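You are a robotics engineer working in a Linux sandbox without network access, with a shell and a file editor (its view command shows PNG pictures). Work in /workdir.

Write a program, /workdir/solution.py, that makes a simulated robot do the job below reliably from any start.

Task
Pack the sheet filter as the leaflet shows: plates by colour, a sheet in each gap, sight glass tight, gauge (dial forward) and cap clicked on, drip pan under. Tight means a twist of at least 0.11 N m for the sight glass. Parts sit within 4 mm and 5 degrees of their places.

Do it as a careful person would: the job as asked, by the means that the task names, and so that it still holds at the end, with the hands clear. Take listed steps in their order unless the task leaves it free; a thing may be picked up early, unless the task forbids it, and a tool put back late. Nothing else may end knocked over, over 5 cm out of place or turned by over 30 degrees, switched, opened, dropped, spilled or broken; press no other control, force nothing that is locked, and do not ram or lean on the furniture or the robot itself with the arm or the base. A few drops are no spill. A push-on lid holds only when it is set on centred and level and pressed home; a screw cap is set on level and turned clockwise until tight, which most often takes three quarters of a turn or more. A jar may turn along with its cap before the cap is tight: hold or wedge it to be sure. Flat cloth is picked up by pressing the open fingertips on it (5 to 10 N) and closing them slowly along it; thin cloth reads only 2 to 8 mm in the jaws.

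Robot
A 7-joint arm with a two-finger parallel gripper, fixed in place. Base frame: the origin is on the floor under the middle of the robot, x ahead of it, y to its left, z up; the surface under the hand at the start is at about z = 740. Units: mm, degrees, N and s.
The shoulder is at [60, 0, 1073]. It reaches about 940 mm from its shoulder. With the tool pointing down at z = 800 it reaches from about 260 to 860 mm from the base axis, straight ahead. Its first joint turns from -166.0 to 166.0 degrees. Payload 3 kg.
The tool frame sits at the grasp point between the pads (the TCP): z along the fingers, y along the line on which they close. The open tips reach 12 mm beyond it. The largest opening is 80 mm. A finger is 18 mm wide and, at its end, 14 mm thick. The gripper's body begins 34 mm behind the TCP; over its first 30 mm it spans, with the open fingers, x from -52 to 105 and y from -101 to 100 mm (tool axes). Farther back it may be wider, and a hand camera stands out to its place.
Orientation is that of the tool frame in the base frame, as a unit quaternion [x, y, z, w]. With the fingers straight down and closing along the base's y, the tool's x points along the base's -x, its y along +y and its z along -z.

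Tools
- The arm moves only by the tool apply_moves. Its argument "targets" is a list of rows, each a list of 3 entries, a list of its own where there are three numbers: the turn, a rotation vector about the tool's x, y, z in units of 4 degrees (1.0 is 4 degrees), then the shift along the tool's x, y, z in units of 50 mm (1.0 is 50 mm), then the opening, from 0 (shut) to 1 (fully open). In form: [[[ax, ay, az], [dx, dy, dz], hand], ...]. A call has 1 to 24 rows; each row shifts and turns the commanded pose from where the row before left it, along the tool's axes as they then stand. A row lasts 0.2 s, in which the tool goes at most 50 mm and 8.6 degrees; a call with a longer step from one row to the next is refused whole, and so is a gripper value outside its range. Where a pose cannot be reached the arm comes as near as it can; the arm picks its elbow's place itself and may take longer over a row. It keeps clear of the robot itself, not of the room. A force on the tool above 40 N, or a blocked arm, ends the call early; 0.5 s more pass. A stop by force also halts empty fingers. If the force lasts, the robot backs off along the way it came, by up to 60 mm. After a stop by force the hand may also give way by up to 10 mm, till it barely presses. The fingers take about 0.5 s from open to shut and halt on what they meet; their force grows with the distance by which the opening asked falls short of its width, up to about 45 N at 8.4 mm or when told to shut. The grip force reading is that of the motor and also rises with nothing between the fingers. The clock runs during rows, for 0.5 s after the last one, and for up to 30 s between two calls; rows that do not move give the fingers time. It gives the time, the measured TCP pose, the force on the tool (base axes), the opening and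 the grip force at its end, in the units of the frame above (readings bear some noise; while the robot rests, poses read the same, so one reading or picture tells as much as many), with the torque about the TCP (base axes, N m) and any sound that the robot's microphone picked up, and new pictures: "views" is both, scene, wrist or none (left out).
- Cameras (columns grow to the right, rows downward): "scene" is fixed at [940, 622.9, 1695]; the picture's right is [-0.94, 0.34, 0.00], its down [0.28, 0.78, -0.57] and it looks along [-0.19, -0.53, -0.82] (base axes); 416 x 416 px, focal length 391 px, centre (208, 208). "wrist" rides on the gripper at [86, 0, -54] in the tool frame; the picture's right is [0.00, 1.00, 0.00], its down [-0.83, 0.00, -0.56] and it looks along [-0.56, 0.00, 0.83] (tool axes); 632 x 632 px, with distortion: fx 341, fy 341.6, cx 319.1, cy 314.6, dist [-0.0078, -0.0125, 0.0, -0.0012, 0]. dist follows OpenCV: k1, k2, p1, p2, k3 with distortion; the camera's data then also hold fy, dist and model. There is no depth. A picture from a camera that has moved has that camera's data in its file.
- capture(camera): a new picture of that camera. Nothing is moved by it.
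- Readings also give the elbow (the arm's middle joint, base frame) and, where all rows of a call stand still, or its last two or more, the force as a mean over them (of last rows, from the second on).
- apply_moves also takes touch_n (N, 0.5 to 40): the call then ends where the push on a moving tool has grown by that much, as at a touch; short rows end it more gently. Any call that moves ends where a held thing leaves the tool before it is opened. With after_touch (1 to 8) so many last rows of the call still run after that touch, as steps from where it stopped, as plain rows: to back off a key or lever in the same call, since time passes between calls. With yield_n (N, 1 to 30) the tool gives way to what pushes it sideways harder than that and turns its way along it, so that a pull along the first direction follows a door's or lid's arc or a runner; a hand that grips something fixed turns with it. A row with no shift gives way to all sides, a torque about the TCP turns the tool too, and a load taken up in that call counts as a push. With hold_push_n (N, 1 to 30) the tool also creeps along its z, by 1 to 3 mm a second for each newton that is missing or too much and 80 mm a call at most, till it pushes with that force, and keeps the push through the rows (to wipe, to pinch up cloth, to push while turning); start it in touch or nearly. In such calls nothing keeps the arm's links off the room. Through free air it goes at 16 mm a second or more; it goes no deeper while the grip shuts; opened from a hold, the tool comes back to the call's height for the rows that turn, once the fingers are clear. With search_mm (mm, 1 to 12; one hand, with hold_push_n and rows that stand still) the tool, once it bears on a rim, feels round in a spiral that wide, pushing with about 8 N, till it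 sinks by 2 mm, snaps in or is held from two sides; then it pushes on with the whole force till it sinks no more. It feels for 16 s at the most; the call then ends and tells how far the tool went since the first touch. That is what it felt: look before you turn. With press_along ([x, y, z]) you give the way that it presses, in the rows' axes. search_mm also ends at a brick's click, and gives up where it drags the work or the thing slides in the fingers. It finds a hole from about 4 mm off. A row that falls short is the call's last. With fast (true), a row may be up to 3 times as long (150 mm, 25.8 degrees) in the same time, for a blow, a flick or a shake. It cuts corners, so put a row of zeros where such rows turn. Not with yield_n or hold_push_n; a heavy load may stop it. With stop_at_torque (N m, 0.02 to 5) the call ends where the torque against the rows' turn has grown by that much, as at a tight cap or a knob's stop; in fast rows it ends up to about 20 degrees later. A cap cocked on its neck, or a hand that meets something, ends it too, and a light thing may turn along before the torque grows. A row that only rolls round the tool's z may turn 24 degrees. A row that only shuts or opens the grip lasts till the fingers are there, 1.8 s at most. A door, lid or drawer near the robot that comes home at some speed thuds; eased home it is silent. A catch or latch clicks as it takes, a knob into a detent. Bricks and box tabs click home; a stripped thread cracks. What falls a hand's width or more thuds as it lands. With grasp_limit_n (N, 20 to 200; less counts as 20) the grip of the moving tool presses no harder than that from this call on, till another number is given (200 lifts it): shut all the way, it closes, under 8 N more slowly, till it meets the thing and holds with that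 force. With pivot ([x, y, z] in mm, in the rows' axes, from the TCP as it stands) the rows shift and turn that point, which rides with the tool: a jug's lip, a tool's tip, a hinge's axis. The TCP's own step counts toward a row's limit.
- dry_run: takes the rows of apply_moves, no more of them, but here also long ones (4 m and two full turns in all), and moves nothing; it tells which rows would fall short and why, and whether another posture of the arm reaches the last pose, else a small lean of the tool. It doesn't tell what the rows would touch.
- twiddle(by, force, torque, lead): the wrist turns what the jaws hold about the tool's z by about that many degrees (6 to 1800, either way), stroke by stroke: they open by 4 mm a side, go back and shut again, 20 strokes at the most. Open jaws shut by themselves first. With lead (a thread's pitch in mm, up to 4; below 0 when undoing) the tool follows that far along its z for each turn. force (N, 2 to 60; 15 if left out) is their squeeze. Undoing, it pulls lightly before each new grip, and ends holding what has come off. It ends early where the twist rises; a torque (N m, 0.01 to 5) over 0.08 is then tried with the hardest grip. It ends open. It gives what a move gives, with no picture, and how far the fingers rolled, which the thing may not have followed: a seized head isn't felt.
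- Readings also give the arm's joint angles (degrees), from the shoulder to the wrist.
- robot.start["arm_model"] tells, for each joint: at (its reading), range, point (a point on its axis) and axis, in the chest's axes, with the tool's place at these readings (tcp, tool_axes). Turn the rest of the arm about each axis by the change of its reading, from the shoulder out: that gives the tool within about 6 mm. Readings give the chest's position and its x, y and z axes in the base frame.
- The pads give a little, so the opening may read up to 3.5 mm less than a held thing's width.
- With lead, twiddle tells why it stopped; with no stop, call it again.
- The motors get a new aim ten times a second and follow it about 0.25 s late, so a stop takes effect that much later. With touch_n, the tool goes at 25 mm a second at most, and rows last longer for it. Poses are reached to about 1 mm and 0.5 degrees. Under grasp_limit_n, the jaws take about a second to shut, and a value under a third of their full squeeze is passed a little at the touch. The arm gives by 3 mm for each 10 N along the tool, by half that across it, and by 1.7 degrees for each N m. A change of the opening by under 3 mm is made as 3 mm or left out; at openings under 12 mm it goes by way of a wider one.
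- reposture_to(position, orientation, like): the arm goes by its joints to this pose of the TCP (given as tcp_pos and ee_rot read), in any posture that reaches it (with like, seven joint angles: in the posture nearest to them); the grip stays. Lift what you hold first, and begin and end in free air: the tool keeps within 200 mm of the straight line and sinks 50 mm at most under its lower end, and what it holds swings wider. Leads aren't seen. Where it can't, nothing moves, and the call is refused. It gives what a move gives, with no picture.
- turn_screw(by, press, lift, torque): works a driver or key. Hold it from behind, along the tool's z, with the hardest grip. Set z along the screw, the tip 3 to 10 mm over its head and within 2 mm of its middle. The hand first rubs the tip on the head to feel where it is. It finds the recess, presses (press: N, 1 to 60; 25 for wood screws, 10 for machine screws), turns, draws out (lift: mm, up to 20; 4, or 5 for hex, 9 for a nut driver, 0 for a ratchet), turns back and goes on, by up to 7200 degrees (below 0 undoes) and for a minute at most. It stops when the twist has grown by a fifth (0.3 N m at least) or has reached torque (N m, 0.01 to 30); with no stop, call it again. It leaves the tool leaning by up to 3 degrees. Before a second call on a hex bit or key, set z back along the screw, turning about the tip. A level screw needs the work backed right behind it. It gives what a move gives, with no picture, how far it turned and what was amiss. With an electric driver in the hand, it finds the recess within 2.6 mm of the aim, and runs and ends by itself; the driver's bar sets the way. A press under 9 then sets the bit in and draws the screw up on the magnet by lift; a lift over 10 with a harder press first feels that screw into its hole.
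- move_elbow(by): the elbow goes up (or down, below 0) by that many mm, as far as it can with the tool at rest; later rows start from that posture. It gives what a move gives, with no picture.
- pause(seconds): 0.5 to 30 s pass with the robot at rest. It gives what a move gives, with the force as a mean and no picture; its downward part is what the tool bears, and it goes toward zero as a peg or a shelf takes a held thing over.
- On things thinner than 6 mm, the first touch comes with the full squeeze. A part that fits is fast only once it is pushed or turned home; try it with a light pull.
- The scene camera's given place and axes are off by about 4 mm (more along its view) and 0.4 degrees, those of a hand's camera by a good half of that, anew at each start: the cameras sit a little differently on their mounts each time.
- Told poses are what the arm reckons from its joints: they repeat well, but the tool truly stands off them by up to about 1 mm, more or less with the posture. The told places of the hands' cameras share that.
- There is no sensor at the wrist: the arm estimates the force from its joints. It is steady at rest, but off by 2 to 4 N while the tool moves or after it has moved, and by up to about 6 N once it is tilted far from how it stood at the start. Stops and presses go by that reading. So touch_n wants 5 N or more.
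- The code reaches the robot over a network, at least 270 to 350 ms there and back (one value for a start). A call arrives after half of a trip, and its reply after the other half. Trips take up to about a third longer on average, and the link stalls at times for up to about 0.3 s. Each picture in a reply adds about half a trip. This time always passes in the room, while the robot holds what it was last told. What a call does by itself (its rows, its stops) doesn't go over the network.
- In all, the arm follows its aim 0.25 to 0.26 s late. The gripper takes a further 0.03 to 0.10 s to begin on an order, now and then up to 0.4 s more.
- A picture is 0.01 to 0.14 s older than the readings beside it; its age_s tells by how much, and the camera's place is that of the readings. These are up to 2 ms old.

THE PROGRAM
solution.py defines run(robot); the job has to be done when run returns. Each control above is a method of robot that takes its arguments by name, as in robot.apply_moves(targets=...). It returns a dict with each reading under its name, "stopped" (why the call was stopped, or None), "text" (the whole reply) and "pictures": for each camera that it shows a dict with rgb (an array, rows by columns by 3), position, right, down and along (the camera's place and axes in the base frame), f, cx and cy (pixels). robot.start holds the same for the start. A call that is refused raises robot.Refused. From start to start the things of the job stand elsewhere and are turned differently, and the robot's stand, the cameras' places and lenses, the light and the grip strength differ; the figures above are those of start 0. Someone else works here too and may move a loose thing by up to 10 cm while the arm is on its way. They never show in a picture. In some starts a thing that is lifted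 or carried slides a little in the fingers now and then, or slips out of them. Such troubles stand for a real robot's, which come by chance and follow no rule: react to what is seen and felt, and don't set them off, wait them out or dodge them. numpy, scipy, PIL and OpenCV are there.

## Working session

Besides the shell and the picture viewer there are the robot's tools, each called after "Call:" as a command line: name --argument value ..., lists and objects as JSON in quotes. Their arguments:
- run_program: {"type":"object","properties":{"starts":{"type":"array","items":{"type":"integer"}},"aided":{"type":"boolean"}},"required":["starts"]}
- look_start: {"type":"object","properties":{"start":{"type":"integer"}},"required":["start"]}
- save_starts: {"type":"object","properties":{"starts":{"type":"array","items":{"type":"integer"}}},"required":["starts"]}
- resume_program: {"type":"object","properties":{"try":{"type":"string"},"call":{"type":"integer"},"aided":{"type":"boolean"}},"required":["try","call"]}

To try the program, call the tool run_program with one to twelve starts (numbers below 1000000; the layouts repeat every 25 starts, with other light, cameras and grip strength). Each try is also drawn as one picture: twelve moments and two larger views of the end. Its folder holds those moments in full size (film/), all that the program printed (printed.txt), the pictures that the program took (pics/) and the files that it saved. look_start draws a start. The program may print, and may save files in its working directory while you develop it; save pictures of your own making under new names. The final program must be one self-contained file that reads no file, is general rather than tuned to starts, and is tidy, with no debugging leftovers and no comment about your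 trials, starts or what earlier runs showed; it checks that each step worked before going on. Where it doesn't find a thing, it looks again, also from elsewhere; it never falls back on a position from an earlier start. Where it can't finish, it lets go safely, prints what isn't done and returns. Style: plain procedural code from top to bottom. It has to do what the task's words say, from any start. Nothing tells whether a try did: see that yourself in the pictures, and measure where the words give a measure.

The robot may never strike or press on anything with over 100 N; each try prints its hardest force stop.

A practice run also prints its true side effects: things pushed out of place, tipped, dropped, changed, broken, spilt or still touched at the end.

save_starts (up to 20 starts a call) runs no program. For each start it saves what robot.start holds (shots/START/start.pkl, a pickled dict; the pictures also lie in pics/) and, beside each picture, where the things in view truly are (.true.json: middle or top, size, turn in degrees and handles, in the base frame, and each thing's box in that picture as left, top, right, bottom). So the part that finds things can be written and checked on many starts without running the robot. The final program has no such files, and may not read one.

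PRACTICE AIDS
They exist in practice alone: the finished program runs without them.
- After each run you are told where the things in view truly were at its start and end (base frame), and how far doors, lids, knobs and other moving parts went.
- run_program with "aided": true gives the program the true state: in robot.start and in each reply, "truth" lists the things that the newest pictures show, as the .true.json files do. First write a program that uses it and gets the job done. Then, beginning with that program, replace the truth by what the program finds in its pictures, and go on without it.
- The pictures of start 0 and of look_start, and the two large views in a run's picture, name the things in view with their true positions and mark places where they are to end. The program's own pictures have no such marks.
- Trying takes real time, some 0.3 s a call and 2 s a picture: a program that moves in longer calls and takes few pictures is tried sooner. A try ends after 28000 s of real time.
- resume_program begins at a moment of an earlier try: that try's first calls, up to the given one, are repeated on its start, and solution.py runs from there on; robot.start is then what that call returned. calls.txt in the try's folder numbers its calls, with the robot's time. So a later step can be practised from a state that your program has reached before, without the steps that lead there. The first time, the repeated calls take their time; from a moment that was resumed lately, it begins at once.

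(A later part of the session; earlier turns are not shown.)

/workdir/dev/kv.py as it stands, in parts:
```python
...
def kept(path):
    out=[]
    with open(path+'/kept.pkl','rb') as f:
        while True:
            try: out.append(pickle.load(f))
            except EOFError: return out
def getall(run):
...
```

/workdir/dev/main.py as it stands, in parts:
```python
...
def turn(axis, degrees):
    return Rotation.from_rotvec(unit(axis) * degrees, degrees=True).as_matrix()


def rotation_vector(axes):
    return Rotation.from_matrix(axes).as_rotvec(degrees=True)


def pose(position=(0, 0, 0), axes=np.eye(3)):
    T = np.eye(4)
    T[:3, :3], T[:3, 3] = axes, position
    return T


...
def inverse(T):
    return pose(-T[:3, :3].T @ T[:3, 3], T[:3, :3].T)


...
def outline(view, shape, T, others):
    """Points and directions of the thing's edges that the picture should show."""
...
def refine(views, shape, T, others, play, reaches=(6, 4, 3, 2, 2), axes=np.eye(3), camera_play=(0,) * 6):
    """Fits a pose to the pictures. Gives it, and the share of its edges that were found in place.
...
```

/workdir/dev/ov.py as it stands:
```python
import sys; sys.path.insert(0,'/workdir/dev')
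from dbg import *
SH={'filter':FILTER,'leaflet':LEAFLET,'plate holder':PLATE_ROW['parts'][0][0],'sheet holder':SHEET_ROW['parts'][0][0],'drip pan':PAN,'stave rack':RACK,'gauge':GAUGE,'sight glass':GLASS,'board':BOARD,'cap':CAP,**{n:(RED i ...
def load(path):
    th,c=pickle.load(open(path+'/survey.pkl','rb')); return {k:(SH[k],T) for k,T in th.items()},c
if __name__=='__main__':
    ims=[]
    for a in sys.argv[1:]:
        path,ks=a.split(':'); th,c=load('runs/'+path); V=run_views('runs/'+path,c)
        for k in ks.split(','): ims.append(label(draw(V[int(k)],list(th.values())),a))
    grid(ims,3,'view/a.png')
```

```bash
cd /workdir; cat dev/src/k_steps.py; sed -n 160,303p dev/src/j_handling.py
```

```text
# ---------------------------------------------------------------- the steps

def slot_in(job, goal):
    """Lowers a plate into its slot, or a sheet into its gap."""
    held, nudges = job["held"], ((0, 0), (0.9, 0), (-0.9, 0), (0, 2), (0, -2))
    if held["shape"] is SHEET:
        set_down(job, goal, nudges, ledge=TABLE + 146.5)
        held["pose"] = inverse(tool_pose(job)) @ goal
    else:
        set_down(job, goal, nudges, 5)


def press(job, rows, force, **options):
    """Pushes the held thing straight down with a steady force."""
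    send(job, rest_rows(job, rows), hold_push_n=force, press_along=(-job["aim"][2, :3]).tolist(), **options)
    job["aim"] = tool_pose(job)
    check_hold(job)


def height_over(job, goal):
    return (tool_pose(job) @ job["held"]["pose"])[2, 3] - goal[2, 3]


def seat(job, goal):
    """Lowers the held thing onto its stud or into its socket, and feels round for that if it comes down on the rim."""
    for x, y in NUDGES:
        look_in_hand(job)
        if height_over(job, goal) > 10:
            slide(job, carrying(job, goal @ flat(x, y, 0), job["held"]["shape"]["lift"]))
            slide(job, carrying(job, goal @ flat(x, y, 0), 18), 15)
        feel_to(job, raised(job["aim"], min(0, 3 - height_over(job, goal))), 7)
        log(job, f"touches at {height_over(job, goal):.1f}")
        if height_over(job, goal) > 8:
            press(job, 12, 9, search_mm=4)
        if height_over(job, goal) < 8:
            return
        slide(job, raised(job["aim"], 30), 15)
    raise Trouble(f"the {job['held']['name']} doesn't find its seat")


def click_on(job, goal):
    """Presses the held thing home till it clicks, or till it holds against a light pull."""
    for _ in range(3):
        job["clicked"] = False
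        seat(job, goal)
        for force in (14, 22, 30):
            if not job["clicked"]:
                press(job, 8, force)
        press(job, 8, 1)
        if job["clicked"] or slide(job, raised(job["aim"], 8), 4, touch_n=6) and height_over(job, goal) < 2.5:
            return
        log(job, f"no snap at {height_over(job, goal):.1f}")
        slide(job, raised(job["aim"], 30), 15)
    raise Trouble(f"the {job['held']['name']} doesn't click on")


def click_gauge_on(job, goal):
    """Once it has clicked, the gauge no longer turns. Held by its rim it may sit askew, so it is first set loosely
    into its socket and taken anew by its faces."""
    name, faces = "gauge", [grip for grip in GAUGE["grips"] if grip["thickness"] < 30]
    if job["held"]["thickness"] > 30:
        seat(job, goal)
        release(job)
        locate(job, name)
        ways = rate_grips(job, name, job["things"][name][1], faces)
        if not ways or misplacement(job, name, goal)[0] > 12:
            raise Trouble("the gauge doesn't stay in its socket")
        take_hold(job, name, link(ways, ways)[1])
    if height_over(job, goal) < 10:
        look_in_hand(job)
        slide(job, carrying(job, goal, height_over(job, goal)), 1)
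    click_on(job, goal)


def screw_on(job, goal):
    """Sets the sight glass on its stud and turns it clockwise till it has twice held against the full twist."""
    seat(job, goal)
    stops = 0
    for _ in range(6):
        job["reply"] = job["robot"].twiddle(by=720, force=20, torque=0.25, lead=1.6)
        job["aim"], job["hand"] = tool_pose(job), width(job) / 80
        stops = stops + 1 if "torque" in str(job["reply"]["stopped"]) else 0
        if stops == 2:
            return
    raise Trouble("the sight glass doesn't come tight")


def rate_strokes(job, grips, poses, need):
    """The cost of taking the pan from the first of its poses to each of the others, for grips of one opening.

    The hand has to be able to draw back anywhere on that way."""
    tools = poses @ np.array([grip["pose"] for grip in grips])[:, None]
    opening, asides = grips[0]["opening"], np.array([grip["aside"] for grip in grips])[:, None]
    along = rate_paths(job, tools, opening, ("drip pan",), need)
    for distance in (8, 17, 34, 50):
        some = np.flatnonzero(np.isfinite(along[:, 2]))
        back = way_out(job, tools[some], distance, asides[some])
        along[some] = np.maximum(along[some], rate_paths(job, back, opening, ("drip pan",), need))
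    return along[:, 1:]


def plan_stroke(job, travelled, need=1.0):
    """The grip, or the press of the fingers, that takes the pan furthest along its way under the filter, and how far.

    As the hand draws back it steps away from the filter, as far as the pan's front wall lets it."""
    start, best = job["things"]["drip pan"][1], (-np.inf, None, None)
    stops = np.linspace(travelled, PAN_HOME, int(abs(PAN_HOME - travelled) / 3) + 2)
    poses = np.array([start] + [on_filter(job, 0, y, 1) for y in stops])
    choice = [grip | dict(aside=12 if y < -50 else np.clip(y + 28, 0, 12))
              for grip in PAN["grips"] + PAN_PUSHES + pad_grips(job, "drip pan") for y in [grip["pose"][1, 3]]]
    for opening in {grip["opening"] for grip in choice}:
        alike = [grip for grip in choice if grip["opening"] == opening]
        for grips in (alike[k:k + 1000] for k in range(0, len(alike), 1000)):
            for grip, costs in zip(grips, rate_strokes(job, grips, poses, need)):
                count = np.isfinite(costs).sum()
                merit = (count + 5 * (count == len(stops))) / (100 + costs[count - 1] + 2 * grip["cost"])
                if count > 1 and merit > best[0]:
                    best = merit, grip, stops[count - 1]
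    if best[1] is None and need < -3:
        raise Trouble("there is no room to move the drip pan on")
    return best[1:] if best[1] else plan_stroke(job, travelled, need - 1.5)


def clear_entry(job):
    """Pushes the empty sheet holder a little aside if its end stands where the pan has to go in."""
    shape, T = job["things"]["sheet holder"]
    lane = np.vstack([carry(on_filter(job, 0, y, 0), PAN["at"]) for y in (PAN_ENTRY, PAN_ENTRY + 50)])
    gaps = [distance_to([(shape, T @ flat(-shift, 0, 0))], lane).min() for shift in range(40)]
    if gaps[0] > 4:
        return
    shift = next((shift for shift, gap in enumerate(gaps) if gap > 12), 40)
    paths = np.array([[drawn_back(T @ push), T @ push, T @ flat(-shift - 15, 0, 0) @ push] for push in HOLDER_PUSHES])
    cost = rate_paths(job, paths[:, :2], 0)[:, -1] + rate_paths(job, paths, 0, ("sheet holder",))[:, -1]
    if np.isinf(cost.min()):
        raise Trouble("the sheet holder is in the drip pan's way")
    above, beside, end = paths[cost.argmin()]
    log(job, f"room: push holder {shift} {cost.min().round()} {HOLDER_PUSHES[cost.argmin()][:3, 1:].T.round(1).tolist()}")
    set_opening(job, 0)
    travel(job, above)
    if feel_to(job, beside) < 2.5:
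        job["things"]["sheet holder"] = shape, T @ flat(feel_to(job, end, 12) - shift, 0, 0)
    slide(job, pose(8 * T[:3, 0]) @ drawn_back(job["aim"], 4))
    go_out(job)


def fetch_pan(job):
    bring(job, "drip pan", on_filter(job, 0, PAN_ENTRY, 0), set_down)


def fittings_bar_pan(job):
    """Whether the gauge and the sight glass, once they are on, would keep the arm from fetching the pan."""
    fitted = {name: (shape, on_filter(job, *PLACES[name]))
              for name, shape in (("gauge", GAUGE), ("sight glass", GLASS), ("cap", CAP))}
    later = job | dict(things=job["things"] | fitted)
    ends = job["things"]["drip pan"][1], on_filter(job, 0, PAN_ENTRY, 0)
    return np.isinf(link(*[rate_grips(later, "drip pan", T, PAN["grips"], need=3) for T in ends])[0])


def make_stroke(job, grip, end):
    """Moves the pan along its way: held in the jaws, drawn by the fingers pressed on it, or pushed by its knob."""
    name, goal = "drip pan", on_filter(job, 0, end, 0)
    missing = (goal - job["things"][name][1])[:3, 3] * (1, 1, 0)
    if grip["thickness"]:
        take_hold(job, name, grip)
        slide(job, carrying(job, goal @ flat(0, -missing @ goal[:3, 1], 1.5)), 5)
        feel_to(job, carrying(job, goal, 1.5))
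        slide(job, raised(job["aim"], -1.5))
        release(job)
    elif grip["opening"] == PAD_OPENING:
        drag(job, name, grip, missing)
    else:
        close_in(job, name, grip)
        feel_to(job, goal @ grip["pose"])
        job["things"][name] = PAN, tool_pose(job) @ inverse(grip["pose"])
        go_out(job, grip["aside"])


def slide_pan_under(job):
    """Sets the pan down in front of the filter and moves it in, changing the hold as often as the room demands."""
    name, slack, reason = "drip pan", 1, "the drip pan doesn't go under"
    locate(job, name)
    for _ in range(30):
        if not pan_on_its_way(job):
            fetch_pan(job)
        travelled = (inverse(on_filter(job, 0, 0, 0)) @ job["things"][name][1])[1, 3]
        if travelled > PAN_HOME - min(slack, 3):
            return
        try:
            grip, end = plan_stroke(job, travelled)
            log(job, f"stroke {travelled:.0f} to {end:.0f} grip {grip['pose'][:3, 3].round()} lean {grip['lean']} o{grip['opening']}")
            make_stroke(job, grip, end)
            slack += 0.4 * (end > PAN_HOME - 1)
            if confirm(job, name, [take_picture(job)], (4, 4, 0, 0, 0, 3), 0.55, PAN["doubts"]):
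                continue
        except Trouble as trouble:
            log(job, "TROUBLE", trouble)
            reason, slack = str(trouble), slack + 0.4
            if job["held"]:
                release(job)
            let_go(job)
        locate(job, name)
    raise Trouble(reason)


def fit_part(job, name):
    """One step of the leaflet."""
    goal = on_filter(job, *PLACES[name])
    if name in PLATES + SHEETS:
        bring(job, name, goal, slot_in, most_lean=40)
    elif name == "gauge":
        clear_entry(job)
        if fittings_bar_pan(job):
            locate(job, "drip pan")
            fetch_pan(job)
        locate(job, "sight glass")
        locate(job, name)
        bring(job, name, goal, click_gauge_on)
    elif name == "sight glass":
        locate(job, name)
        bring(job, name, goal, screw_on, most_lean=0)
    elif name == "cap":
        job["things"].setdefault(name, (CAP, job["things"]["board"][1] @ flat(0, 70, 7)))
        locate(job, name)
        bring(job, name, goal, click_on, most_lean=60)
    else:
        slide_pan_under(job)


def insist(job, step, *details):
    """Does a step. If it fails, frees the hand and does it once more."""
    try:
        step(job, *details)
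    except (Trouble, job["robot"].Refused) as trouble:  # DEVAS
        log(job, "TROUBLE again:", trouble)
        let_go(job)
        step(job, *details)


def run(robot):
    start = robot.start
    job = dict(robot=robot, reply=start, arm=make_arm(start), things={}, homes={}, floor=TABLE + 265, held=None,
               hand=1.0, clicked=False, hindered=[], correction=np.eye(4), left=list(PLACES))
    rest = job["aim"] = tool_pose(job)
    job["mount"] = inverse(rest) @ camera_pose(start["pictures"]["wrist"])
    job["balance"] = white_balance(start["pictures"]["wrist"])
    try:
        insist(job, survey)
        while job["left"]:
            insist(job, fit_part, job["left"][0])
            job["left"].pop(0)
        print("The filter is packed.")
    except (Trouble, robot.Refused) as trouble:
        print(f"Stopped: {trouble}. Not done: {', '.join(job['left'])}.")
    try:
        if job["held"]:
            let_go(job)
        insist(job, travel, raised(rest, 60))
    except (Trouble, robot.Refused) as trouble:
        print(f"The hand stays where it is: {trouble}.")

def let_go(job):
    """Frees the hand after trouble. A thing that is still held is put back where it came from."""
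    held = job["held"]
    if held and has_hold(job, held["thickness"]):
        home = job["homes"].get(held["name"], held["origin"])
        try:
            slide(job, raised(job["aim"], 25))
            travel(job, carrying(job, home, held["shape"]["lift"]))
            set_down(job, home, ((0, 0), (1, 0), (-1, 0)))
        except Trouble:
            feel_to(job, raised(job["aim"], TABLE + 15 - job["aim"][2, 3]))
    if held:
        release(job)
    else:
        back_off(job)


def lift_out(job):
    """Lifts the held thing. One that leans in its slot is first set upright, or it may jam and lift its holder."""
    held, origin = job["held"], job["held"]["origin"]
    if held["name"] in PLATES + SHEETS and 0.5 < angle_between(origin[:3, 2], Z) < 5:
        held["origin"] = flat(*origin[:3, 3], yaw_of(origin))
        slide(job, carrying(job, held["origin"]))
    slide(job, raised(job["aim"], held["shape"]["lift"]), 20)
    check_hold(job)


def move(job, name, take, place, target, finish=set_down):
    """Takes a thing, carries it to a pose unless it sits there already, and fits it there."""
    there = misplacement(job, name, target)[0] < 8
    take_hold(job, name, take)
    log(job, f"took {name} lean {take['lean']} drop {take['drop']} o{take['opening']}")
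    held = job["held"]
    held.update(pose=inverse(place["pose"]), origin=held["origin"] @ take["pose"] @ inverse(place["pose"]))
    if not there or apart(held["origin"], target)[1] > 8:
        lift_out(job)
        travel(job, carrying(job, target, held["shape"]["lift"] + held["shape"]["sag"]))
    finish(job, target)
    release(job)


def drag(job, name, grip, shift):
    """Presses the fingers on a thing and draws it, with whatever lies on it, along the table."""
    names, tool = on_top_of(job, name), job["things"][name][1] @ grip["pose"]
    log(job, f"room: drag {names} {(inverse(on_filter(job, 0, 0, 0))[:3, :3] @ shift).round()} lean {grip['lean']}")
    set_opening(job, grip["opening"])
    travel(job, way_out(job, tool, 50, grip["aside"]))
    come_in(job, name, raised(tool, 3), grip["aside"])
    push = dict(press_along=(-tool[2, :3]).tolist())
    send(job, rest_rows(job, 6), hold_push_n=8, **push)
    start = job["aim"] = tool_pose(job)
    slide(job, pose(shift) @ start, 4, hold_push_n=8, **push)
    send(job, rest_rows(job, 5), hold_push_n=1, **push)
    job["aim"] = tool_pose(job)
    job["things"] = shifted(job, names, (job["aim"] - start)[:3, 3] * (1, 1, 0))["things"]
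    slide(job, raised(job["aim"], 3))
    go_out(job, grip["aside"])


def set_aside(job, other, name, wanted, ease):
    """Sets another part down where it leaves a thing as easy to take as is hoped for."""
    locate(job, other)
    shape, T = job["things"][other]
    here = rate_grips(job, other, T, shape["grips"])
    ways = [(*link(here, rate_grips(job, other, stand, shape["grips"], need=2)), stand)
            for stand in free_stands(job, other)]
    for _, take, place, stand in sorted(ways, key=lambda way: way[0]):
        if take and ease_of(job | dict(things=job["things"] | {other: (shape, stand)}), name, wanted) >= ease:
            log(job, f"room: aside {other} {_:.0f}")
            return move(job, other, take, place, stand)
    raise Trouble(f"the {other} can't be set aside")


def make_room(job, name, goal):
    """Makes a thing easier to take: draws it, or its holder, along the table, or sets a part beside it aside.
    If none of that promises a hold, draws it towards open table."""
    wanted = rate_grips(job, name, goal, job["things"][name][0]["grips"], True)
    options = [(ease_of(shifted(job, on_top_of(job, base), shift), name, wanted), drag, base, grip, shift)
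               for base in job["things"] if name in on_top_of(job, base) for grip, shift in plan_drags(job, base)]
    for other in [other for other in job["left"][-3:] if other != name and other in job["things"]]:
        without = job | dict(things={key: thing for key, thing in job["things"].items() if key != other})
        hope = 0.7 * ease_of(without, name, wanted)
        options.append((hope, set_aside, other, name, wanted, hope))
    ease = ease_of(job, name, wanted)
    options = [option for option in options if option[0] > ease] or [
        (gain, drag, name, grip, shift) for grip, shift in plan_drags(job, name)
        if (gain := openness(shifted(job, [name], shift), name) - openness(job, name)) > 1]
    if not options:
        raise Trouble(f"there is no way to hold the {name}")
    _, action, *details = max(options, key=lambda option: option[0])
    action(job, *details)


def misplacement(job, name, goal):
    """How far a thing is from its place, and by what angle it is turned. Round things may face any way, and a sheet
    is judged by the part of it that shows."""
    shape, T = job["things"][name]
    angle = angle_between(T[:3, 2], goal[:3, 2]) if shape is GLASS or shape is CAP else apart(T, goal)[1]
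    spot = 105 * Z if shape is SHEET else shape["middle"]
    return np.linalg.norm(carry(T, spot) - carry(goal, spot)), angle


def pan_on_its_way(job):
    """Whether the pan stands in line with the gap under the filter. Once it is well inside, the gap guides it."""
    T = job["things"]["drip pan"][1]
    local = inverse(on_filter(job, 0, 0, 0)) @ T
    limit = 15 if local[1, 3] > -135 else 6
    in_line = abs(local[0, 3]) < limit and abs(yaw_of(local)) < 0.7 * limit
    return lies_level(T) and in_line and PAN_ENTRY - 8 < local[1, 3] < 0


def in_place(job, name, goal):
    distance, angle = misplacement(job, name, goal)
    log(job, f"off {distance:.1f} {angle:.1f}")
    return pan_on_its_way(job) if name == "drip pan" else distance < 3.2 and angle < 4


def bring(job, name, goal, finish, most_lean=180):
    """Gets a thing to its place, beginning anew from wherever it is seen after anything goes wrong."""
    reason = f"the {name} is not seen in its place"
    for _ in range(10):
        fitted = finish in (slot_in, set_down)
        try:
            cost, take, place, target = plan_move(job, name, goal, most_lean)
            if np.isinf(cost):
                make_room(job, name, goal)
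            elif target is not goal:
                move(job, name, take, place, target)
            else:
                move(job, name, take, place, goal, finish)
                fitted = True
                seen = name not in SHEETS and confirm(job, name, [take_picture(job)], (0.6,) * 5 + (2,), 0.4)
                if seen and in_place(job, name, goal):
                    job["things"][name] = job["things"][name][0], goal
                    return
        except Trouble as trouble:
            log(job, "TROUBLE", trouble)
            reason = str(trouble)
            let_go(job)
        locate(job, name)
        if fitted and in_place(job, name, goal):
            return
    raise Trouble(reason)
```

```bash
cd /workdir; cat dev/src/e_pictures.py; grep -n "def colour_share" -A22 dev/src/g_search.py; grep -n "def look_round" -A22 dev/src/*.py; grep -n "def look_at" -A28 dev/src/*.py; cat dev/kv.py; cat dev/src/z_dev.py; ls runs | tail -45 | tr '\n' ' '
```

```text
# ---------------------------------------------------------------- pictures

def white_balance(picture):
    """Curves for red, green and blue that undo a strong colour cast, from a picture that shows much of the table.

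    They are cut off together, so that what is overexposed looks white."""
    pixels = picture["rgb"][:len(picture["rgb"]) * 3 // 5].reshape(-1, 3) + 3.0
    cast, tones = np.median(np.diff(np.log(pixels)), 0) - (-0.21, -0.25), np.arange(256.0)[:, None]
    if np.abs(cast).max() < 0.22:
        return np.float32(tones * (1, 1, 1))
    gains = np.exp(-np.cumsum([0, *(0.85 * cast)]))
    return np.float32(np.minimum(tones * gains / gains.min(), (255, 235, 215)))


def camera_pose(picture):
    axes = np.array([picture["right"], picture["down"], picture["along"]], float).T
    return pose(picture["position"], Rotation.from_matrix(axes).as_matrix())


def make_view(picture, correction, balance):
    told, image = camera_pose(picture), cv2.GaussianBlur(balance[picture["rgb"], np.arange(3)], (0, 0), 0.7)
    image *= 190 / np.percentile(image.max(2), 85)
    return dict(told=told, eye=told @ correction, image=image, size=len(image), blind=[],
                focal=np.array([picture["f"], picture.get("fy", picture["f"])]),
                centre=np.array([picture["cx"], picture["cy"]]) - 0.5, distortion=picture.get("dist", [0] * 5))


def finger_shape(opening):
    solids = [box(-22, 22, -104, 104, -110, -32)]
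    for s in (-1, 1):
        inner = s * opening / 2
        solids += [box(-10.5, 10.5, inner - s, inner + s * 15.5, -11, 13.5),
                   np.vstack([box(-10.5, 10.5, inner + s * 5, inner + s * 17, -9, -8),
                              box(-13, 13, inner + s * 12, inner + s * 28, -26, -25)]),
                   box(-13, 13, inner + s * 6, inner + s * 28, -40, -23)]
    return make_shape([(None, corners) for corners in solids], 100)


def take_picture(job):
    reply = job["robot"].capture(camera="wrist")
    view = make_view(reply["pictures"]["wrist"], job["correction"], job["balance"])
    view["tool"] = view["told"] @ inverse(job["mount"])
    view["blind"] = [(finger_shape(width(job)), view["tool"])]
    return view


def project(view, points):
    points, eye = np.asarray(points), view["eye"]
    x, y, depth = eye[:3, :3].T @ (points.reshape(-1, 3) - eye[:3, 3]).T
    x, y = np.clip(np.array([x, y]) / np.maximum(depth, 1), -1.6, 1.6)
    k1, k2, p1, p2, k3 = view["distortion"]
    r = x * x + y * y
    scale = 1 + r * (k1 + r * (k2 + r * k3)) + 2 * (p1 * y + p2 * x)
    pixels = np.array([x * scale + p2 * r, y * scale + p1 * r]).T * view["focal"] + view["centre"]
    return pixels.reshape(points.shape[:-1] + (2,))


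def look_at(job, target, distances, bearing=0, pitch=65, name=None):
    """Takes a picture of a point from the best pose near the wanted distance, bearing and pitch.

    The bearing is that of the camera's gaze, counted from the direction in which the arm reaches. Given the name
    of a thing, poses from which other things hide it are avoided. For a point that is out of reach, a nearer one
    has to do."""
    target = np.asarray(target, float)
    outward = np.degrees(np.arctan2(*(target - job["arm"]["point"][0])[1::-1]))
    poses, penalty = [], []
    for rank, distance in enumerate(distances):
        for aside in (0, -20, 20, -45, 45, -75, 75):
            for steeper in (0, -12, 12, -24, -36):
                gaze = turn(Z, outward + bearing + aside) @ turn(Y, pitch + steeper)
                axes = gaze @ np.array([Y, Z, X]).T @ turn(X, -9)
                poses.append([pose(target - distance * gaze[:, 0], axes) @ inverse(job["mount"])])
                penalty.append(12 * rank + 0.4 * abs(aside) + 0.7 * abs(steeper))
    cost = rate_paths(job, poses, width(job), need=20)[:, 0] + penalty
    if np.isinf(cost.min()):
        nearer = job["arm"]["point"][0] * (1, 1, 0) + turn(Z, outward) @ (600, 0, TABLE + 100) - target
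        if np.linalg.norm(nearer) < 60:
            raise Trouble("there is no pose to look from")
        return look_at(job, target + 60 * unit(nearer), distances, bearing, pitch, name)
    for k in np.flatnonzero(np.isfinite(cost)) if name else ():
        shape, T = job["things"][name]
        marks, eye = carry(T, shape["at"][:60]), (poses[k][0] @ job["mount"])[:3, 3]
        seen = ~np.any([hidden(other, place, marks, eye) for other, place in others_than(job, name)], 0)
        cost[k] -= 40 * np.log(seen.mean() + 0.02)
    travel(job, poses[cost.argmin()][0])
    return take_picture(job)

104:def colour_share(views, shape, T, others):
105-    """How much of the thing's surface in sight has the right colour."""
106-    points, normals, values, weights = carry(T, shape["spots"]), shape["normals"] @ T[:3, :3].T, [], []
107-    own = shape["colours"] != COLOURS.index("wood")
108-    for view in views:
109-        if "colours" not in view:
110-            prepare(view, [])
111-        facing = (unit(view["eye"][:3, 3] - points) * normals).sum(1) > 0.15
112-        facing &= ~hidden(shape, T, points, view["eye"][:3, 3])
113-        seen = facing & in_sight(view, points, others)
114-        column, row = np.round(project(view, points[seen])).astype(int).T
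115-        values.append(view["colours"][shape["colours"][seen], row, column].sum() / 255 / (seen.sum() + 0.1))
116-        weights.append((seen & own).sum() / ((facing & own).sum() + 0.1))
117-    return agreed(values, weights)
118-
119-
120-def propose(views, shape, centre, reach, others, count):
121-    """The likeliest poses of a thing that lies in one of its rests, turned any way, within reach of a point."""
122-    solid = [(other, T) for other, T in others if "holder" not in other]
123-    for view in views:
124-        prepare(view, solid)
125-    step = np.clip(shape["radius"] / 14, 5, 14)
126-    grid = np.mgrid[-reach:reach:step, -reach:reach:step, :1].reshape(3, -1).T
dev/src/h_survey.py:23:def look_round(job, target, distances, bearings, pitch=65, name=None):
dev/src/h_survey.py-24-    return [look_at(job, target, distances, bearing, pitch, name) for bearing in bearings]
dev/src/h_survey.py-25-
dev/src/h_survey.py-26-
dev/src/h_survey.py-27-def calibrate(job, views, T, reaches):
dev/src/h_survey.py-28-    """Fits the filter's pose together with the hand camera's seat on its mount."""
dev/src/h_survey.py-29-    T, _ = refine(views, FILTER, T, others_than(job, "filter"), FILTER["play"], reaches,
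dev/src/h_survey.py-30-                  camera_play=(3, 3, 5, 0.4, 0.4, 0.4))
dev/src/h_survey.py-31-    job["correction"] = inverse(views[0]["told"]) @ views[0]["eye"]
dev/src/h_survey.py-32-    job["things"]["filter"] = FILTER, T
dev/src/h_survey.py-33-
dev/src/h_survey.py-34-
dev/src/h_survey.py-35-def find_filter(job):
dev/src/h_survey.py-36-    """Sweeps the table from high up, then looks at the filter from three sides. Gives these three pictures.
dev/src/h_survey.py-37-
dev/src/h_survey.py-38-    Which end is which shows in the gauge's socket and the sight glass's stud."""
dev/src/h_survey.py-39-    views, foot = [], job["arm"]["point"][0] * (1, 1, 0) + TABLE * Z
dev/src/h_survey.py-40-    for bearings in ((30, 0, -30), (-60, 60), (90, -90), (45, 15, -15, -45)):
dev/src/h_survey.py-41-        views += [look_at(job, foot + 600 * turn(Z, bearing)[:, 0], (500, 560), pitch=68) for bearing in bearings]
dev/src/h_survey.py-42-        rating, T = search(views, FILTER, foot + 400 * X, 750, [])
dev/src/h_survey.py-43-        if rating < 0.12:
dev/src/h_survey.py-44-            continue
dev/src/h_survey.py-45-        views += look_round(job, carry(T, 80 * Z), (330, 380, 430), (0, -75, 75))
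dev/src/e_pictures.py:59:def look_at(job, target, distances, bearing=0, pitch=65, name=None):
dev/src/e_pictures.py-60-    """Takes a picture of a point from the best pose near the wanted distance, bearing and pitch.
dev/src/e_pictures.py-61-
dev/src/e_pictures.py-62-    The bearing is that of the camera's gaze, counted from the direction in which the arm reaches. Given the name
dev/src/e_pictures.py-63-    of a thing, poses from which other things hide it are avoided. For a point that is out of reach, a nearer one
dev/src/e_pictures.py-64-    has to do."""
dev/src/e_pictures.py-65-    target = np.asarray(target, float)
dev/src/e_pictures.py-66-    outward = np.degrees(np.arctan2(*(target - job["arm"]["point"][0])[1::-1]))
dev/src/e_pictures.py-67-    poses, penalty = [], []
dev/src/e_pictures.py-68-    for rank, distance in enumerate(distances):
dev/src/e_pictures.py-69-        for aside in (0, -20, 20, -45, 45, -75, 75):
dev/src/e_pictures.py-70-            for steeper in (0, -12, 12, -24, -36):
dev/src/e_pictures.py-71-                gaze = turn(Z, outward + bearing + aside) @ turn(Y, pitch + steeper)
dev/src/e_pictures.py-72-                axes = gaze @ np.array([Y, Z, X]).T @ turn(X, -9)
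dev/src/e_pictures.py-73-                poses.append([pose(target - distance * gaze[:, 0], axes) @ inverse(job["mount"])])
dev/src/e_pictures.py-74-                penalty.append(12 * rank + 0.4 * abs(aside) + 0.7 * abs(steeper))
dev/src/e_pictures.py-75-    cost = rate_paths(job, poses, width(job), need=20)[:, 0] + penalty
dev/src/e_pictures.py-76-    if np.isinf(cost.min()):
dev/src/e_pictures.py-77-        nearer = job["arm"]["point"][0] * (1, 1, 0) + turn(Z, outward) @ (600, 0, TABLE + 100) - target
dev/src/e_pictures.py-78-        if np.linalg.norm(nearer) < 60:
dev/src/e_pictures.py-79-            raise Trouble("there is no pose to look from")
dev/src/e_pictures.py-80-        return look_at(job, target + 60 * unit(nearer), distances, bearing, pitch, name)
dev/src/e_pictures.py-81-    for k in np.flatnonzero(np.isfinite(cost)) if name else ():
dev/src/e_pictures.py-82-        shape, T = job["things"][name]
dev/src/e_pictures.py-83-        marks, eye = carry(T, shape["at"][:60]), (poses[k][0] @ job["mount"])[:3, 3]
dev/src/e_pictures.py-84-        seen = ~np.any([hidden(other, place, marks, eye) for other, place in others_than(job, name)], 0)
dev/src/e_pictures.py-85-        cost[k] -= 40 * np.log(seen.mean() + 0.02)
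dev/src/e_pictures.py-86-    travel(job, poses[cost.argmin()][0])
dev/src/e_pictures.py-87-    return take_picture(job)
"""kv.py run [idx,...]: list or draw kept fits"""
import sys; sys.path.insert(0,'/workdir/dev')
from ov import *
def kept(path):
    out=[]
    with open(path+'/kept.pkl','rb') as f:
        while True:
            try: out.append(pickle.load(f))
            except EOFError: return out
def getall(run):
    path='/workdir/runs/'+run; th,c=load(path); V=run_views(path,c); L=read(path)
    # call number ignoring refusals
    n=0; num={}
    for i,(nm,k,r) in enumerate(L):
        if i and not isinstance(r,str): n+=1
        num[i]=n
    for v in V: v['n']=num[v['call']]
    K=kept(path)
    return [(tag,max((v for v in V if v['n']<=n),key=lambda v:v['n']),name,poses,{k:(SH[k],T) for k,T in t.items()}) for tag,n,name,poses,t in K],V
if __name__=='__main__':
    K,V=getall(sys.argv[1])
    if len(sys.argv)==2: print(' | '.join(f"{i}:{k[0][0]} {k[2].replace(' plate','').replace('sheet ','s')} [{k[1]['n']}]" for i,k in enumerate(K)))
    else:
        ims=[label(draw(K[i][1],[(SH[K[i][2]],K[i][3][0])]),f"{i} {K[i][0]} {K[i][2]}") for i in map(int,sys.argv[2].split(','))]
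        grid(ims,min(3,len(ims)),'/workdir/view/a.png')


def note(job, name, rating, T):  # DEV
    if T is not None:
        F = job["things"]["filter"][1] if "filter" in job["things"] and name != "filter" else np.eye(4)
        L = inverse(F) @ T
        log(job, f"{name} {rating:.2f} {L[:3, 3].round(1)} yaw {yaw_of(L):.1f} tilt {angle_between(L[:3, 2], Z):.1f}")
    else:
        log(job, name + " none")


def log(job, *text):
    print(*text, file=job["robot"].txt, flush=True)


def keep(job, tag, view, name, *poses):
    import pickle
    with open("kept.pkl", "ab") as f:
        pickle.dump((tag, job["robot"].n, name, poses, {k: v[1] for k, v in job["things"].items()}), f)


_make_view = make_view


def make_view(picture, correction=np.eye(4), balance=None):
    return _make_view(picture, correction, np.float32(np.arange(256.0)[:, None] * (1, 1, 1)) if balance is None else balance)
056_start105 056_start106 056_start107 056_start108 056_start109 057_start105 057_start1160 057_start1161 057_start1162 057_start1163 057_start1164 057_start1165 057_start1166 057_start1167 057_start1168 058_start110 058_start111 058_start112 058_start113 058_start114 058_start115 058_start116 058_start117 058_start118 058_start119 059_start115 059_start1169 059_start1170 059_start1171 059_start1173 059_start1174 060_start1170 060_start1190 060_start1191 060_start1192 061_start1175 061_start1176 061_start1177 061_start1178 061_start1179 061_start1180 061_start1181 061_start1182 061_start1183 061_start1192 
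```

```bash
cd /workdir; grep -n -i "gauge\|dial\|touches\|snap" runs/061_start1179/log.txt | cut -c1-190 | head -90; ls runs/061_start1179; du -sh runs | tail -1; df -h /workdir | tail -1
```

```text
47:gauge 0.62 [374.9 -59.1  13.4] yaw -4.0 tilt 11.6
303:confirm2 gauge moved [1.1 0.8] colour 0.84 0.79 [374.2 -59.   14.3] yaw -4.0 tilt 10.9
304:dial 2.7
305:plan gauge: direct 20 best 20 of 1 here 130 there 320
309:confirm1 gauge moved [0.8 0.1] colour 0.59 0.92 [373.4 -59.   14.3] yaw -3.9 tilt 10.9
313:took gauge lean 0 drop 0 o46
318:in hand gauge 0.74 [0.1 0.5 0.2] [ 0.1 -0.7  0.1]
324:touches at 11.6
331:no snap at 8.0
334:in hand gauge 0.73 [-0.1 -0.1 -0.5] [-0.1 -0.4  0.1]
340:touches at 11.5
347:no snap at 8.1
350:in hand gauge 0.72 [ 0.2  0.  -0.3] [-0.1  0.1  0.1]
356:touches at 11.5
363:no snap at 8.8
365:TROUBLE the gauge doesn't click on
371:in hand gauge 0.76 [ 0.1  0.  -0.4] [-0.1  0.8  0. ]
384:confirm2 gauge moved [0.6 0.9] colour 0.96 0.80 [374.3 -59.   13.9] yaw -3.3 tilt 11.7
385:dial 2.7
386:plan gauge: direct 21 best 21 of 1 here 128 there 320
390:confirm1 gauge moved [0.3 0.2] colour 0.59 0.93 [374.1 -58.8  13.9] yaw -3.1 tilt 11.7
394:took gauge lean 0 drop 0 o46
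399:in hand gauge 0.80 [ 0.5  0.5 -0.2] [ 0.2 -0.7  0.1]
405:touches at 11.3
412:no snap at 8.3
415:in hand gauge 0.70 [ 0.  -0.1 -0.4] [-0.1  0.1  0.1]
421:touches at 11.5
428:no snap at 8.3
431:in hand gauge 0.69 [ 0.1  0.  -0.3] [-0.1  0.5  0.1]
437:touches at 11.7
444:no snap at 8.0
446:TROUBLE the gauge doesn't click on
451:in hand gauge 0.74 [-0.   0.1 -0.3] [-0.1  1.5  0.1]
464:confirm2 gauge moved [1.2 1.8] colour 0.90 0.82 [373.2 -58.6  13.8] yaw -2.7 tilt 10.2
465:dial 2.7
466:plan gauge: direct 19 best 19 of 1 here 129 there 320
470:confirm1 gauge moved [0.4 0.2] colour 0.59 0.90 [372.8 -58.5  13.8] yaw -2.5 tilt 10.2
474:took gauge lean 0 drop 0 o46
479:in hand gauge 0.74 [0.8 0.5 0.3] [ 0.3 -1.2  0.1]
485:touches at 11.6
492:no snap at 6.9
495:in hand gauge 0.71 [-0.  -0.1 -0.3] [-0.2  0.2  0.1]
501:touches at 11.5
508:no snap at 7.3
511:in hand gauge 0.74 [ 0.2  0.  -0.5] [-0.1  0.3  0.1]
517:touches at 11.4
524:no snap at 7.3
526:TROUBLE the gauge doesn't click on
532:in hand gauge 0.75 [ 0.1  0.1 -0.6] [-0.1  1.4  0.1]
545:confirm2 gauge moved [2.1 1. ] colour 0.81 0.80 [371.2 -58.3  13.5] yaw -2.2 tilt 9.0
546:dial 2.6
547:plan gauge: direct 18 best 18 of 1 here 130 there 320
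551:confirm1 gauge moved [0.6 0.3] colour 0.61 0.92 [370.6 -58.   13.5] yaw -1.9 tilt 9.0
555:took gauge lean 0 drop 0 o46
560:in hand gauge 0.85 [0.8 0.6 0.3] [  0.3 -20.4   0.1]
564:touches at 3.0
574:confirm1 gauge moved [0.4 0.3] colour 0.78 0.74 [-115.2   -0.3  102.1] yaw 0.3 tilt 0.2
581:confirm2 gauge moved [1.2 0.6] colour 0.95 0.68 [-114.9   -0.9  101.1] yaw -0.4 tilt 0.2
582:dial 2.0
584:plan gauge: direct 10 best 10 of 1 here 199 there 320
588:confirm1 gauge moved [0.8 0. ] colour 0.59 0.82 [-1.148e+02 -1.000e-01  1.011e+02] yaw -0.3 tilt 0.2
592:took gauge lean 0 drop 0 o46
596:in hand gauge 0.73 [ 0.8  0.5 -0.3] [ 0.2 -1.9  0.1]
600:touches at 3.7
606:no snap at -8.6
609:in hand gauge 0.81 [ 0.4  0.  -0.2] [ -0.  -16.5   0.1]
613:touches at 2.6
619:no snap at -9.2
622:in hand gauge 0.80 [ 0.4  0.  -1.5] [-0. -0.  0.]
626:touches at 2.9
632:no snap at -8.9
634:TROUBLE the gauge doesn't click on
638:in hand gauge 0.87 [ 0.  -0.  -0.1] [-0.1 -0.   0. ]
651:confirm2 gauge moved [0.6 0.4] colour 0.94 0.75 [-114.9   -0.7  101.5] yaw -0.4 tilt 0.3
652:dial 2.0
653:plan gauge: direct 9 best 9 of 1 here 203 there 320
657:confirm1 gauge moved [0.8 0.4] colour 0.64 0.79 [-115.5   -0.3  101.5] yaw 0.0 tilt 0.3
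661:took gauge lean 0 drop 0 o46
665:in hand gauge 0.82 [1.  0.5 0.2] [  0.2 -20.5   0.1]
669:touches at 2.5
675:no snap at -9.1
678:in hand gauge 0.82 [ 0.2  0.  -0.9] [-0.1  0.   0.1]
682:touches at 2.2
688:no snap at -8.2
691:in hand gauge 0.88 [ 0.1  0.  -0.2] [-0.  -0.1  0. ]
695:touches at 2.8
701:no snap at -7.2
703:TROUBLE the gauge doesn't click on
707:in hand gauge 0.81 [ 0.1  0.  -0.1] [-0. -0. -0.]
720:confirm2 gauge moved [0.5 0.7] colour 0.97 0.75 [-115.8   -0.8  101.4] yaw 0.1 tilt 0.7
calls.txt
film
film.png
kept.pkl
log.pkl
log.txt
pics
printed.txt
solution.py
survey.pkl
32G	runs
/dev/vda        252G   34G   48G  42% /
```

```bash
cd /workdir; cat > /tmp/g8.py <<'E'
import sys,glob,os,pickle; sys.path.insert(0,'/workdir/dev')
from ov import *
import kv
out=[]
for run in sorted(os.listdir('runs')):
    if run[:3] not in ('055','056','057','059','060','061') or not os.path.exists(f'runs/{run}/kept.pkl'): continue
    try: K,V=kv.getall(run)
    except Exception as e: print(run,e); continue
    for i,k in enumerate(K):
        if k[2]=='gauge':
            tag,view,name,poses,things=k
            j=[j for j,v in enumerate(V) if v is view][0]
            two = tag=='confirm' and not (i+1<len(K) and K[i+1][0]=='hand') and i+1<len(K) and K[i+1][2]=='gauge'
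            strip=lambda v:{a:(np.float16(b) if a=='image' else b) for a,b in v.items() if a not in('colours','rgb')}
            out.append((run,i,tag,[strip(V[j-1]),strip(view)] if two else [strip(view)],poses,{a:b[1] for a,b in things.items()}))
    pickle.dump(out,open(f'/tmp/gg_{run}.pkl','wb')); print(run,len(out),flush=True); out=[]
E
time python3 /tmp/g8.py | tr '\n' ' '; du -shc /tmp/gg_* | tail -1
```

```text
055_start1151 0 055_start1152 0 055_start1156 0 057_start105 4 057_start1160 4 057_start1161 14 057_start1162 8 057_start1163 4 057_start1164 12 057_start1165 4 057_start1166 4 057_start1167 4 057_start1168 11 059_start115 4 059_start1169 7 059_start1170 0 059_start1171 4 059_start1173 0 059_start1174 0 060_start1170 4 060_start1190 4 060_start1191 4 060_start1192 4 061_start1175 9 061_start1176 11 061_start1177 4 061_start1178 4 061_start1179 57 061_start1180 4 061_start1181 4 061_start1182 9 061_start1183 8 061_start1192 4 628M	total
real	1m37.438s
user	1m30.652s
sys	0m4.694s
```

```bash
cd /workdir; cat > /tmp/g9.py <<'E'
import sys,glob,os,pickle; sys.path.insert(0,'/workdir/dev')
from ov import *
for f in sorted(glob.glob('/tmp/gg_*.pkl')):
    n=0
    for run,i,tag,views,poses,things in pickle.load(open(f,'rb')):
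        if tag!='hand': continue
        n+=1
        if n>2 and i not in (48,49,50,52,53): continue
        view=views[-1]; view['image']=np.float32(view['image']); others=[(SH[a],T) for a,T in things.items()]
        tool=view['tool']; expected=poses[1]; closing,dial=tool[:3,1],expected[:3,1]
        axes, play = tool[:3, :3], (1.5, 0.3, 1.5, 0.3, 2, 0.3); rim=abs(dial @ closing) < 0.5
        if rim: axes, play = np.c_[np.cross(closing, dial), closing, dial], (1.5, 0.3, 1, 0.3, 0.5, 3)
        s=''
        for angle in (-24,-20,-15,-9,-4,0,4,9,15,20,24):
            guess = tool @ pose(axes=turn(Y, angle)) @ inverse(tool) @ expected
            T, share = refine([view], GAUGE, guess, others, play, (14, 8, 5, 3, 2), axes)
            c=inverse(tool)@T@inverse(expected)@tool
            m=len(outline(view,GAUGE,T,others)[0])
            s+=f" {rotation_vector(c[:3,:3])[1]:3.0f}:{share*100:2.0f}/{share*m:3.0f}"
        print(run[-4:],i,'R' if rim else 'F',s)
E
time python3 /tmp/g9.py
```

```text
t105 37 F  -22:58/ 70 -21:60/ 75 -14:60/ 77  -7:62/ 82  -2:74/ 99  -1:73/ 98   1:65/ 88   8:59/ 79  15:51/ 67  20:53/ 70  24:56/ 71
1160 32 F  -23:51/ 59 -19:48/ 56 -13:44/ 54  -8:55/ 69  -2:60/ 75  -0:60/ 76   2:54/ 70   9:53/ 68  15:50/ 60  20:45/ 57  24:34/ 41
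1161 46 R  -24:13/ 17 -20:15/ 20 -15:13/ 17  -9:11/ 13  -4:21/ 25  -0:41/ 49   4:17/ 20   9:16/ 20  15:11/ 13  20:14/ 15  24:14/ 15
1161 49 R  -24:24/ 26 -20:18/ 19 -15:33/ 36  -9:37/ 41  -4:44/ 50   0:45/ 51   4:46/ 57   9:35/ 43  15:32/ 39  20:29/ 35  24:33/ 41
1161 52 F  -24:60/ 46 -21:73/ 56 -15:71/ 55  -9:73/ 62  -4:67/ 59   0:70/ 67   3:70/ 69  10:59/ 73  15:43/ 56  21:53/ 71  26:58/ 77
1161 53 F  -24:72/ 56 -20:75/ 57 -15:72/ 56 -10:75/ 63  -3:70/ 62   0:75/ 71   6:54/ 58   9:58/ 69  14:55/ 69  21:53/ 70  26:58/ 77
1162 30 R  -24:18/ 18 -20:25/ 28 -15:21/ 24  -9:37/ 44  -4:45/ 55  -0:49/ 52   4:39/ 43   9:34/ 37  15:36/ 39  20:33/ 37  24:29/ 34
1162 33 F  -24:73/ 56 -20:70/ 54 -15:74/ 59  -9:69/ 59  -4:69/ 62   1:66/ 62   5:55/ 57  10:54/ 64  14:56/ 72  22:50/ 66  26:49/ 65
1163 30 F  -25:78/ 62 -20:84/ 66 -17:79/ 66 -11:73/ 70  -1:77/ 83  -1:81/ 86   1:74/ 80   9:62/ 78  13:61/ 77  18:54/ 69  26:56/ 74
1164 35 R  -24:32/ 36 -20:42/ 46 -15:40/ 45  -9:35/ 39  -4:50/ 57   0:70/ 77   4:54/ 66   9:37/ 47  15:38/ 47  20:31/ 38  24:20/ 25
1164 38 R  -24:25/ 27 -20:41/ 45 -15:42/ 46  -9:50/ 58  -4:62/ 72  -0:66/ 79   4:52/ 62   9:48/ 62  15:39/ 49  20:34/ 45  24:25/ 32
1165 30 F  -24:78/ 62 -20:82/ 64 -17:75/ 64 -10:73/ 69  -1:78/ 82  -1:78/ 83   1:70/ 75   9:61/ 77  13:60/ 76  18:57/ 73  26:58/ 77
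1166 38 F  -24:72/ 55 -20:74/ 57 -14:66/ 58  -9:66/ 63  -2:71/ 75  -1:72/ 76   5:56/ 66   9:55/ 68  13:55/ 68  19:49/ 63  26:51/ 67
1167 30 F  -24:81/ 62 -20:82/ 64 -15:81/ 73 -12:69/ 67  -2:81/ 85  -2:81/ 85   2:70/ 79  11:62/ 77  12:62/ 78  20:59/ 78  26:55/ 73
1168 30 R  -24:18/ 17 -20:21/ 19 -15:20/ 19  -9:31/ 30  -4:37/ 32  -0:70/ 64   4:33/ 28   9:12/  8  15:11/  8  20:13/ 10  24:10/  8
1168 33 R  -24:29/ 32 -20:29/ 32 -15:34/ 38  -9:42/ 48  -4:47/ 53   0:51/ 62   4:46/ 55   9:46/ 60  15:42/ 50  20:36/ 46  24:32/ 42
t115 30 F  -24:69/ 49 -20:71/ 51 -13:65/ 56 -11:66/ 56  -1:65/ 64   0:66/ 64   5:59/ 63   9:53/ 63  14:52/ 61  19:46/ 57  26:44/ 57
1169 40 F  -24:80/ 65 -20:77/ 59 -15:82/ 63  -9:77/ 59  -4:82/ 62  -0:79/ 61   4:78/ 61   9:81/ 64  15:77/ 61  20:81/ 64  24:77/ 60
1169 43 F  -24:76/ 60 -20:82/ 63 -15:78/ 60  -9:77/ 59  -4:72/ 55  -0:75/ 58   4:77/ 61   9:75/ 59  15:76/ 70  20:74/ 72  22:70/ 70
1171 30 F  -24:78/ 60 -19:77/ 63 -18:74/ 62  -9:66/ 64  -2:72/ 75  -1:72/ 77   1:66/ 74  10:58/ 72  13:54/ 70  19:51/ 68  25:51/ 67
1170 30 F  -25:73/ 51 -21:82/ 57 -16:76/ 60  -6:80/ 74  -6:79/ 73  -4:71/ 69   4:60/ 65   9:52/ 62  16:54/ 67  18:61/ 75  26:51/ 65
1190 30 F  -24:78/ 60 -20:75/ 61 -15:70/ 66 -10:67/ 67  -1:72/ 79  -1:75/ 85   1:67/ 76  10:53/ 67  13:57/ 73  20:52/ 68  24:51/ 67
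1191 30 F  -25:73/ 50 -20:74/ 50 -14:65/ 51 -11:67/ 58  -2:71/ 68  -1:71/ 69   4:60/ 62   9:55/ 63  13:46/ 52  19:49/ 59  26:54/ 68
1192 30 F  -25:76/ 52 -20:76/ 53 -13:71/ 57 -11:70/ 59  -2:75/ 71  -1:77/ 74   4:62/ 63   9:61/ 70  13:54/ 64  18:51/ 61  26:54/ 67
1175 38 R  -24:12/ 14 -20:23/ 28 -15:24/ 28  -9:35/ 42  -4:53/ 64  -0:51/ 55   4:43/ 48   9:41/ 45  15:31/ 35  20:34/ 39  24:31/ 36
1175 41 F  -24:85/ 64 -21:85/ 64 -15:82/ 64  -9:82/ 70  -4:75/ 65   1:82/ 78   3:77/ 76  11:60/ 73  14:64/ 82  17:59/ 75  25:61/ 77
1176 30 R  -24:14/ 18 -20:15/ 21 -15:17/ 23  -9:34/ 44  -4:58/ 74  -0:64/ 77   4:42/ 50   9:33/ 39  15:27/ 30  20:28/ 32  24:27/ 29
1176 33 R  -24:34/ 50 -20:45/ 65 -15:42/ 63  -9:36/ 52  -4:43/ 62   0:48/ 70   4:40/ 59   9:42/ 61  15:48/ 70  20:37/ 58  24:39/ 60
1177 30 F  -24:84/ 64 -19:79/ 66 -15:77/ 71  -6:67/ 69  -3:80/ 85  -3:78/ 82   3:62/ 73  10:58/ 72  13:58/ 73  19:54/ 73  24:59/ 78
1178 30 F  -24:82/ 57 -20:84/ 60 -14:74/ 62  -9:73/ 65  -2:80/ 78  -2:82/ 80   0:70/ 69   9:61/ 72  12:59/ 68  22:50/ 62  26:55/ 70
1179 30 F  -24:84/ 67 -20:86/ 68 -13:77/ 73 -11:78/ 74  -6:72/ 74  -1:74/ 77   6:69/ 85  10:74/ 94  14:71/ 92  18:65/ 83  25:65/ 86
1179 31 F  -24:80/ 58 -20:79/ 62 -13:69/ 66  -8:74/ 72  -6:75/ 74  -0:73/ 76   7:64/ 79  10:69/ 87  16:67/ 87  19:60/ 76  24:55/ 70
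1179 48 F  -24:84/ 67 -20:85/ 67 -13:75/ 71  -9:76/ 75  -6:71/ 72   3:62/ 71   7:75/ 92  10:69/ 87  13:70/ 91  19:62/ 81  25:66/ 89
1179 52 F  -24:83/ 66 -20:88/ 69 -18:82/ 68  -8:71/ 69  -6:72/ 74  -2:73/ 78   3:66/ 76   9:60/ 76  16:53/ 68  21:62/ 84  28:57/ 75
1179 53 F  -24:77/ 60 -20:78/ 60 -16:78/ 63  -7:68/ 66  -4:68/ 69  -2:61/ 62   1:64/ 67   9:57/ 70  16:55/ 71  22:56/ 74  25:60/ 78
1180 30 F  -22:53/ 63 -21:58/ 70 -13:49/ 63  -7:61/ 77  -2:60/ 76  -0:61/ 78   1:57/ 73   8:58/ 74  15:49/ 63  20:49/ 60  24:47/ 56
1181 30 F  -24:74/ 58 -20:80/ 63 -14:73/ 65 -11:70/ 68  -2:74/ 78  -1:76/ 81   1:65/ 70  10:60/ 77  13:59/ 74  18:55/ 71  26:54/ 73
1182 31 R  -24:19/ 21 -20:22/ 25 -15:18/ 20  -9:34/ 41  -4:44/ 51  -0:46/ 54   4:41/ 44   9:39/ 41  15:27/ 27  20:30/ 32  24:30/ 33
1182 34 F  -25:70/ 49 -21:70/ 47 -16:71/ 49  -9:68/ 50  -4:65/ 52  -0:66/ 55   3:67/ 59   9:51/ 56  14:54/ 64  20:53/ 66  24:55/ 68
1183 30 R  -24:20/ 22 -20:30/ 33 -15:31/ 34  -9:43/ 51  -4:46/ 54  -0:48/ 52   4:47/ 50   9:41/ 43  15:39/ 41  20:44/ 47  24:44/ 48
1183 33 F  -25:74/ 54 -20:78/ 63 -15:70/ 55  -9:76/ 67  -5:70/ 58  -0:74/ 67   3:70/ 71  10:62/ 76  14:59/ 72  17:47/ 58  24:60/ 79
1192 30 F  -24:80/ 52 -20:83/ 57 -14:73/ 56 -12:71/ 59  -2:74/ 67  -1:78/ 73   4:62/ 66   9:60/ 67  13:57/ 65  18:53/ 62  25:50/ 62
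real	0m13.210s
user	0m12.853s
sys	0m0.375s
```

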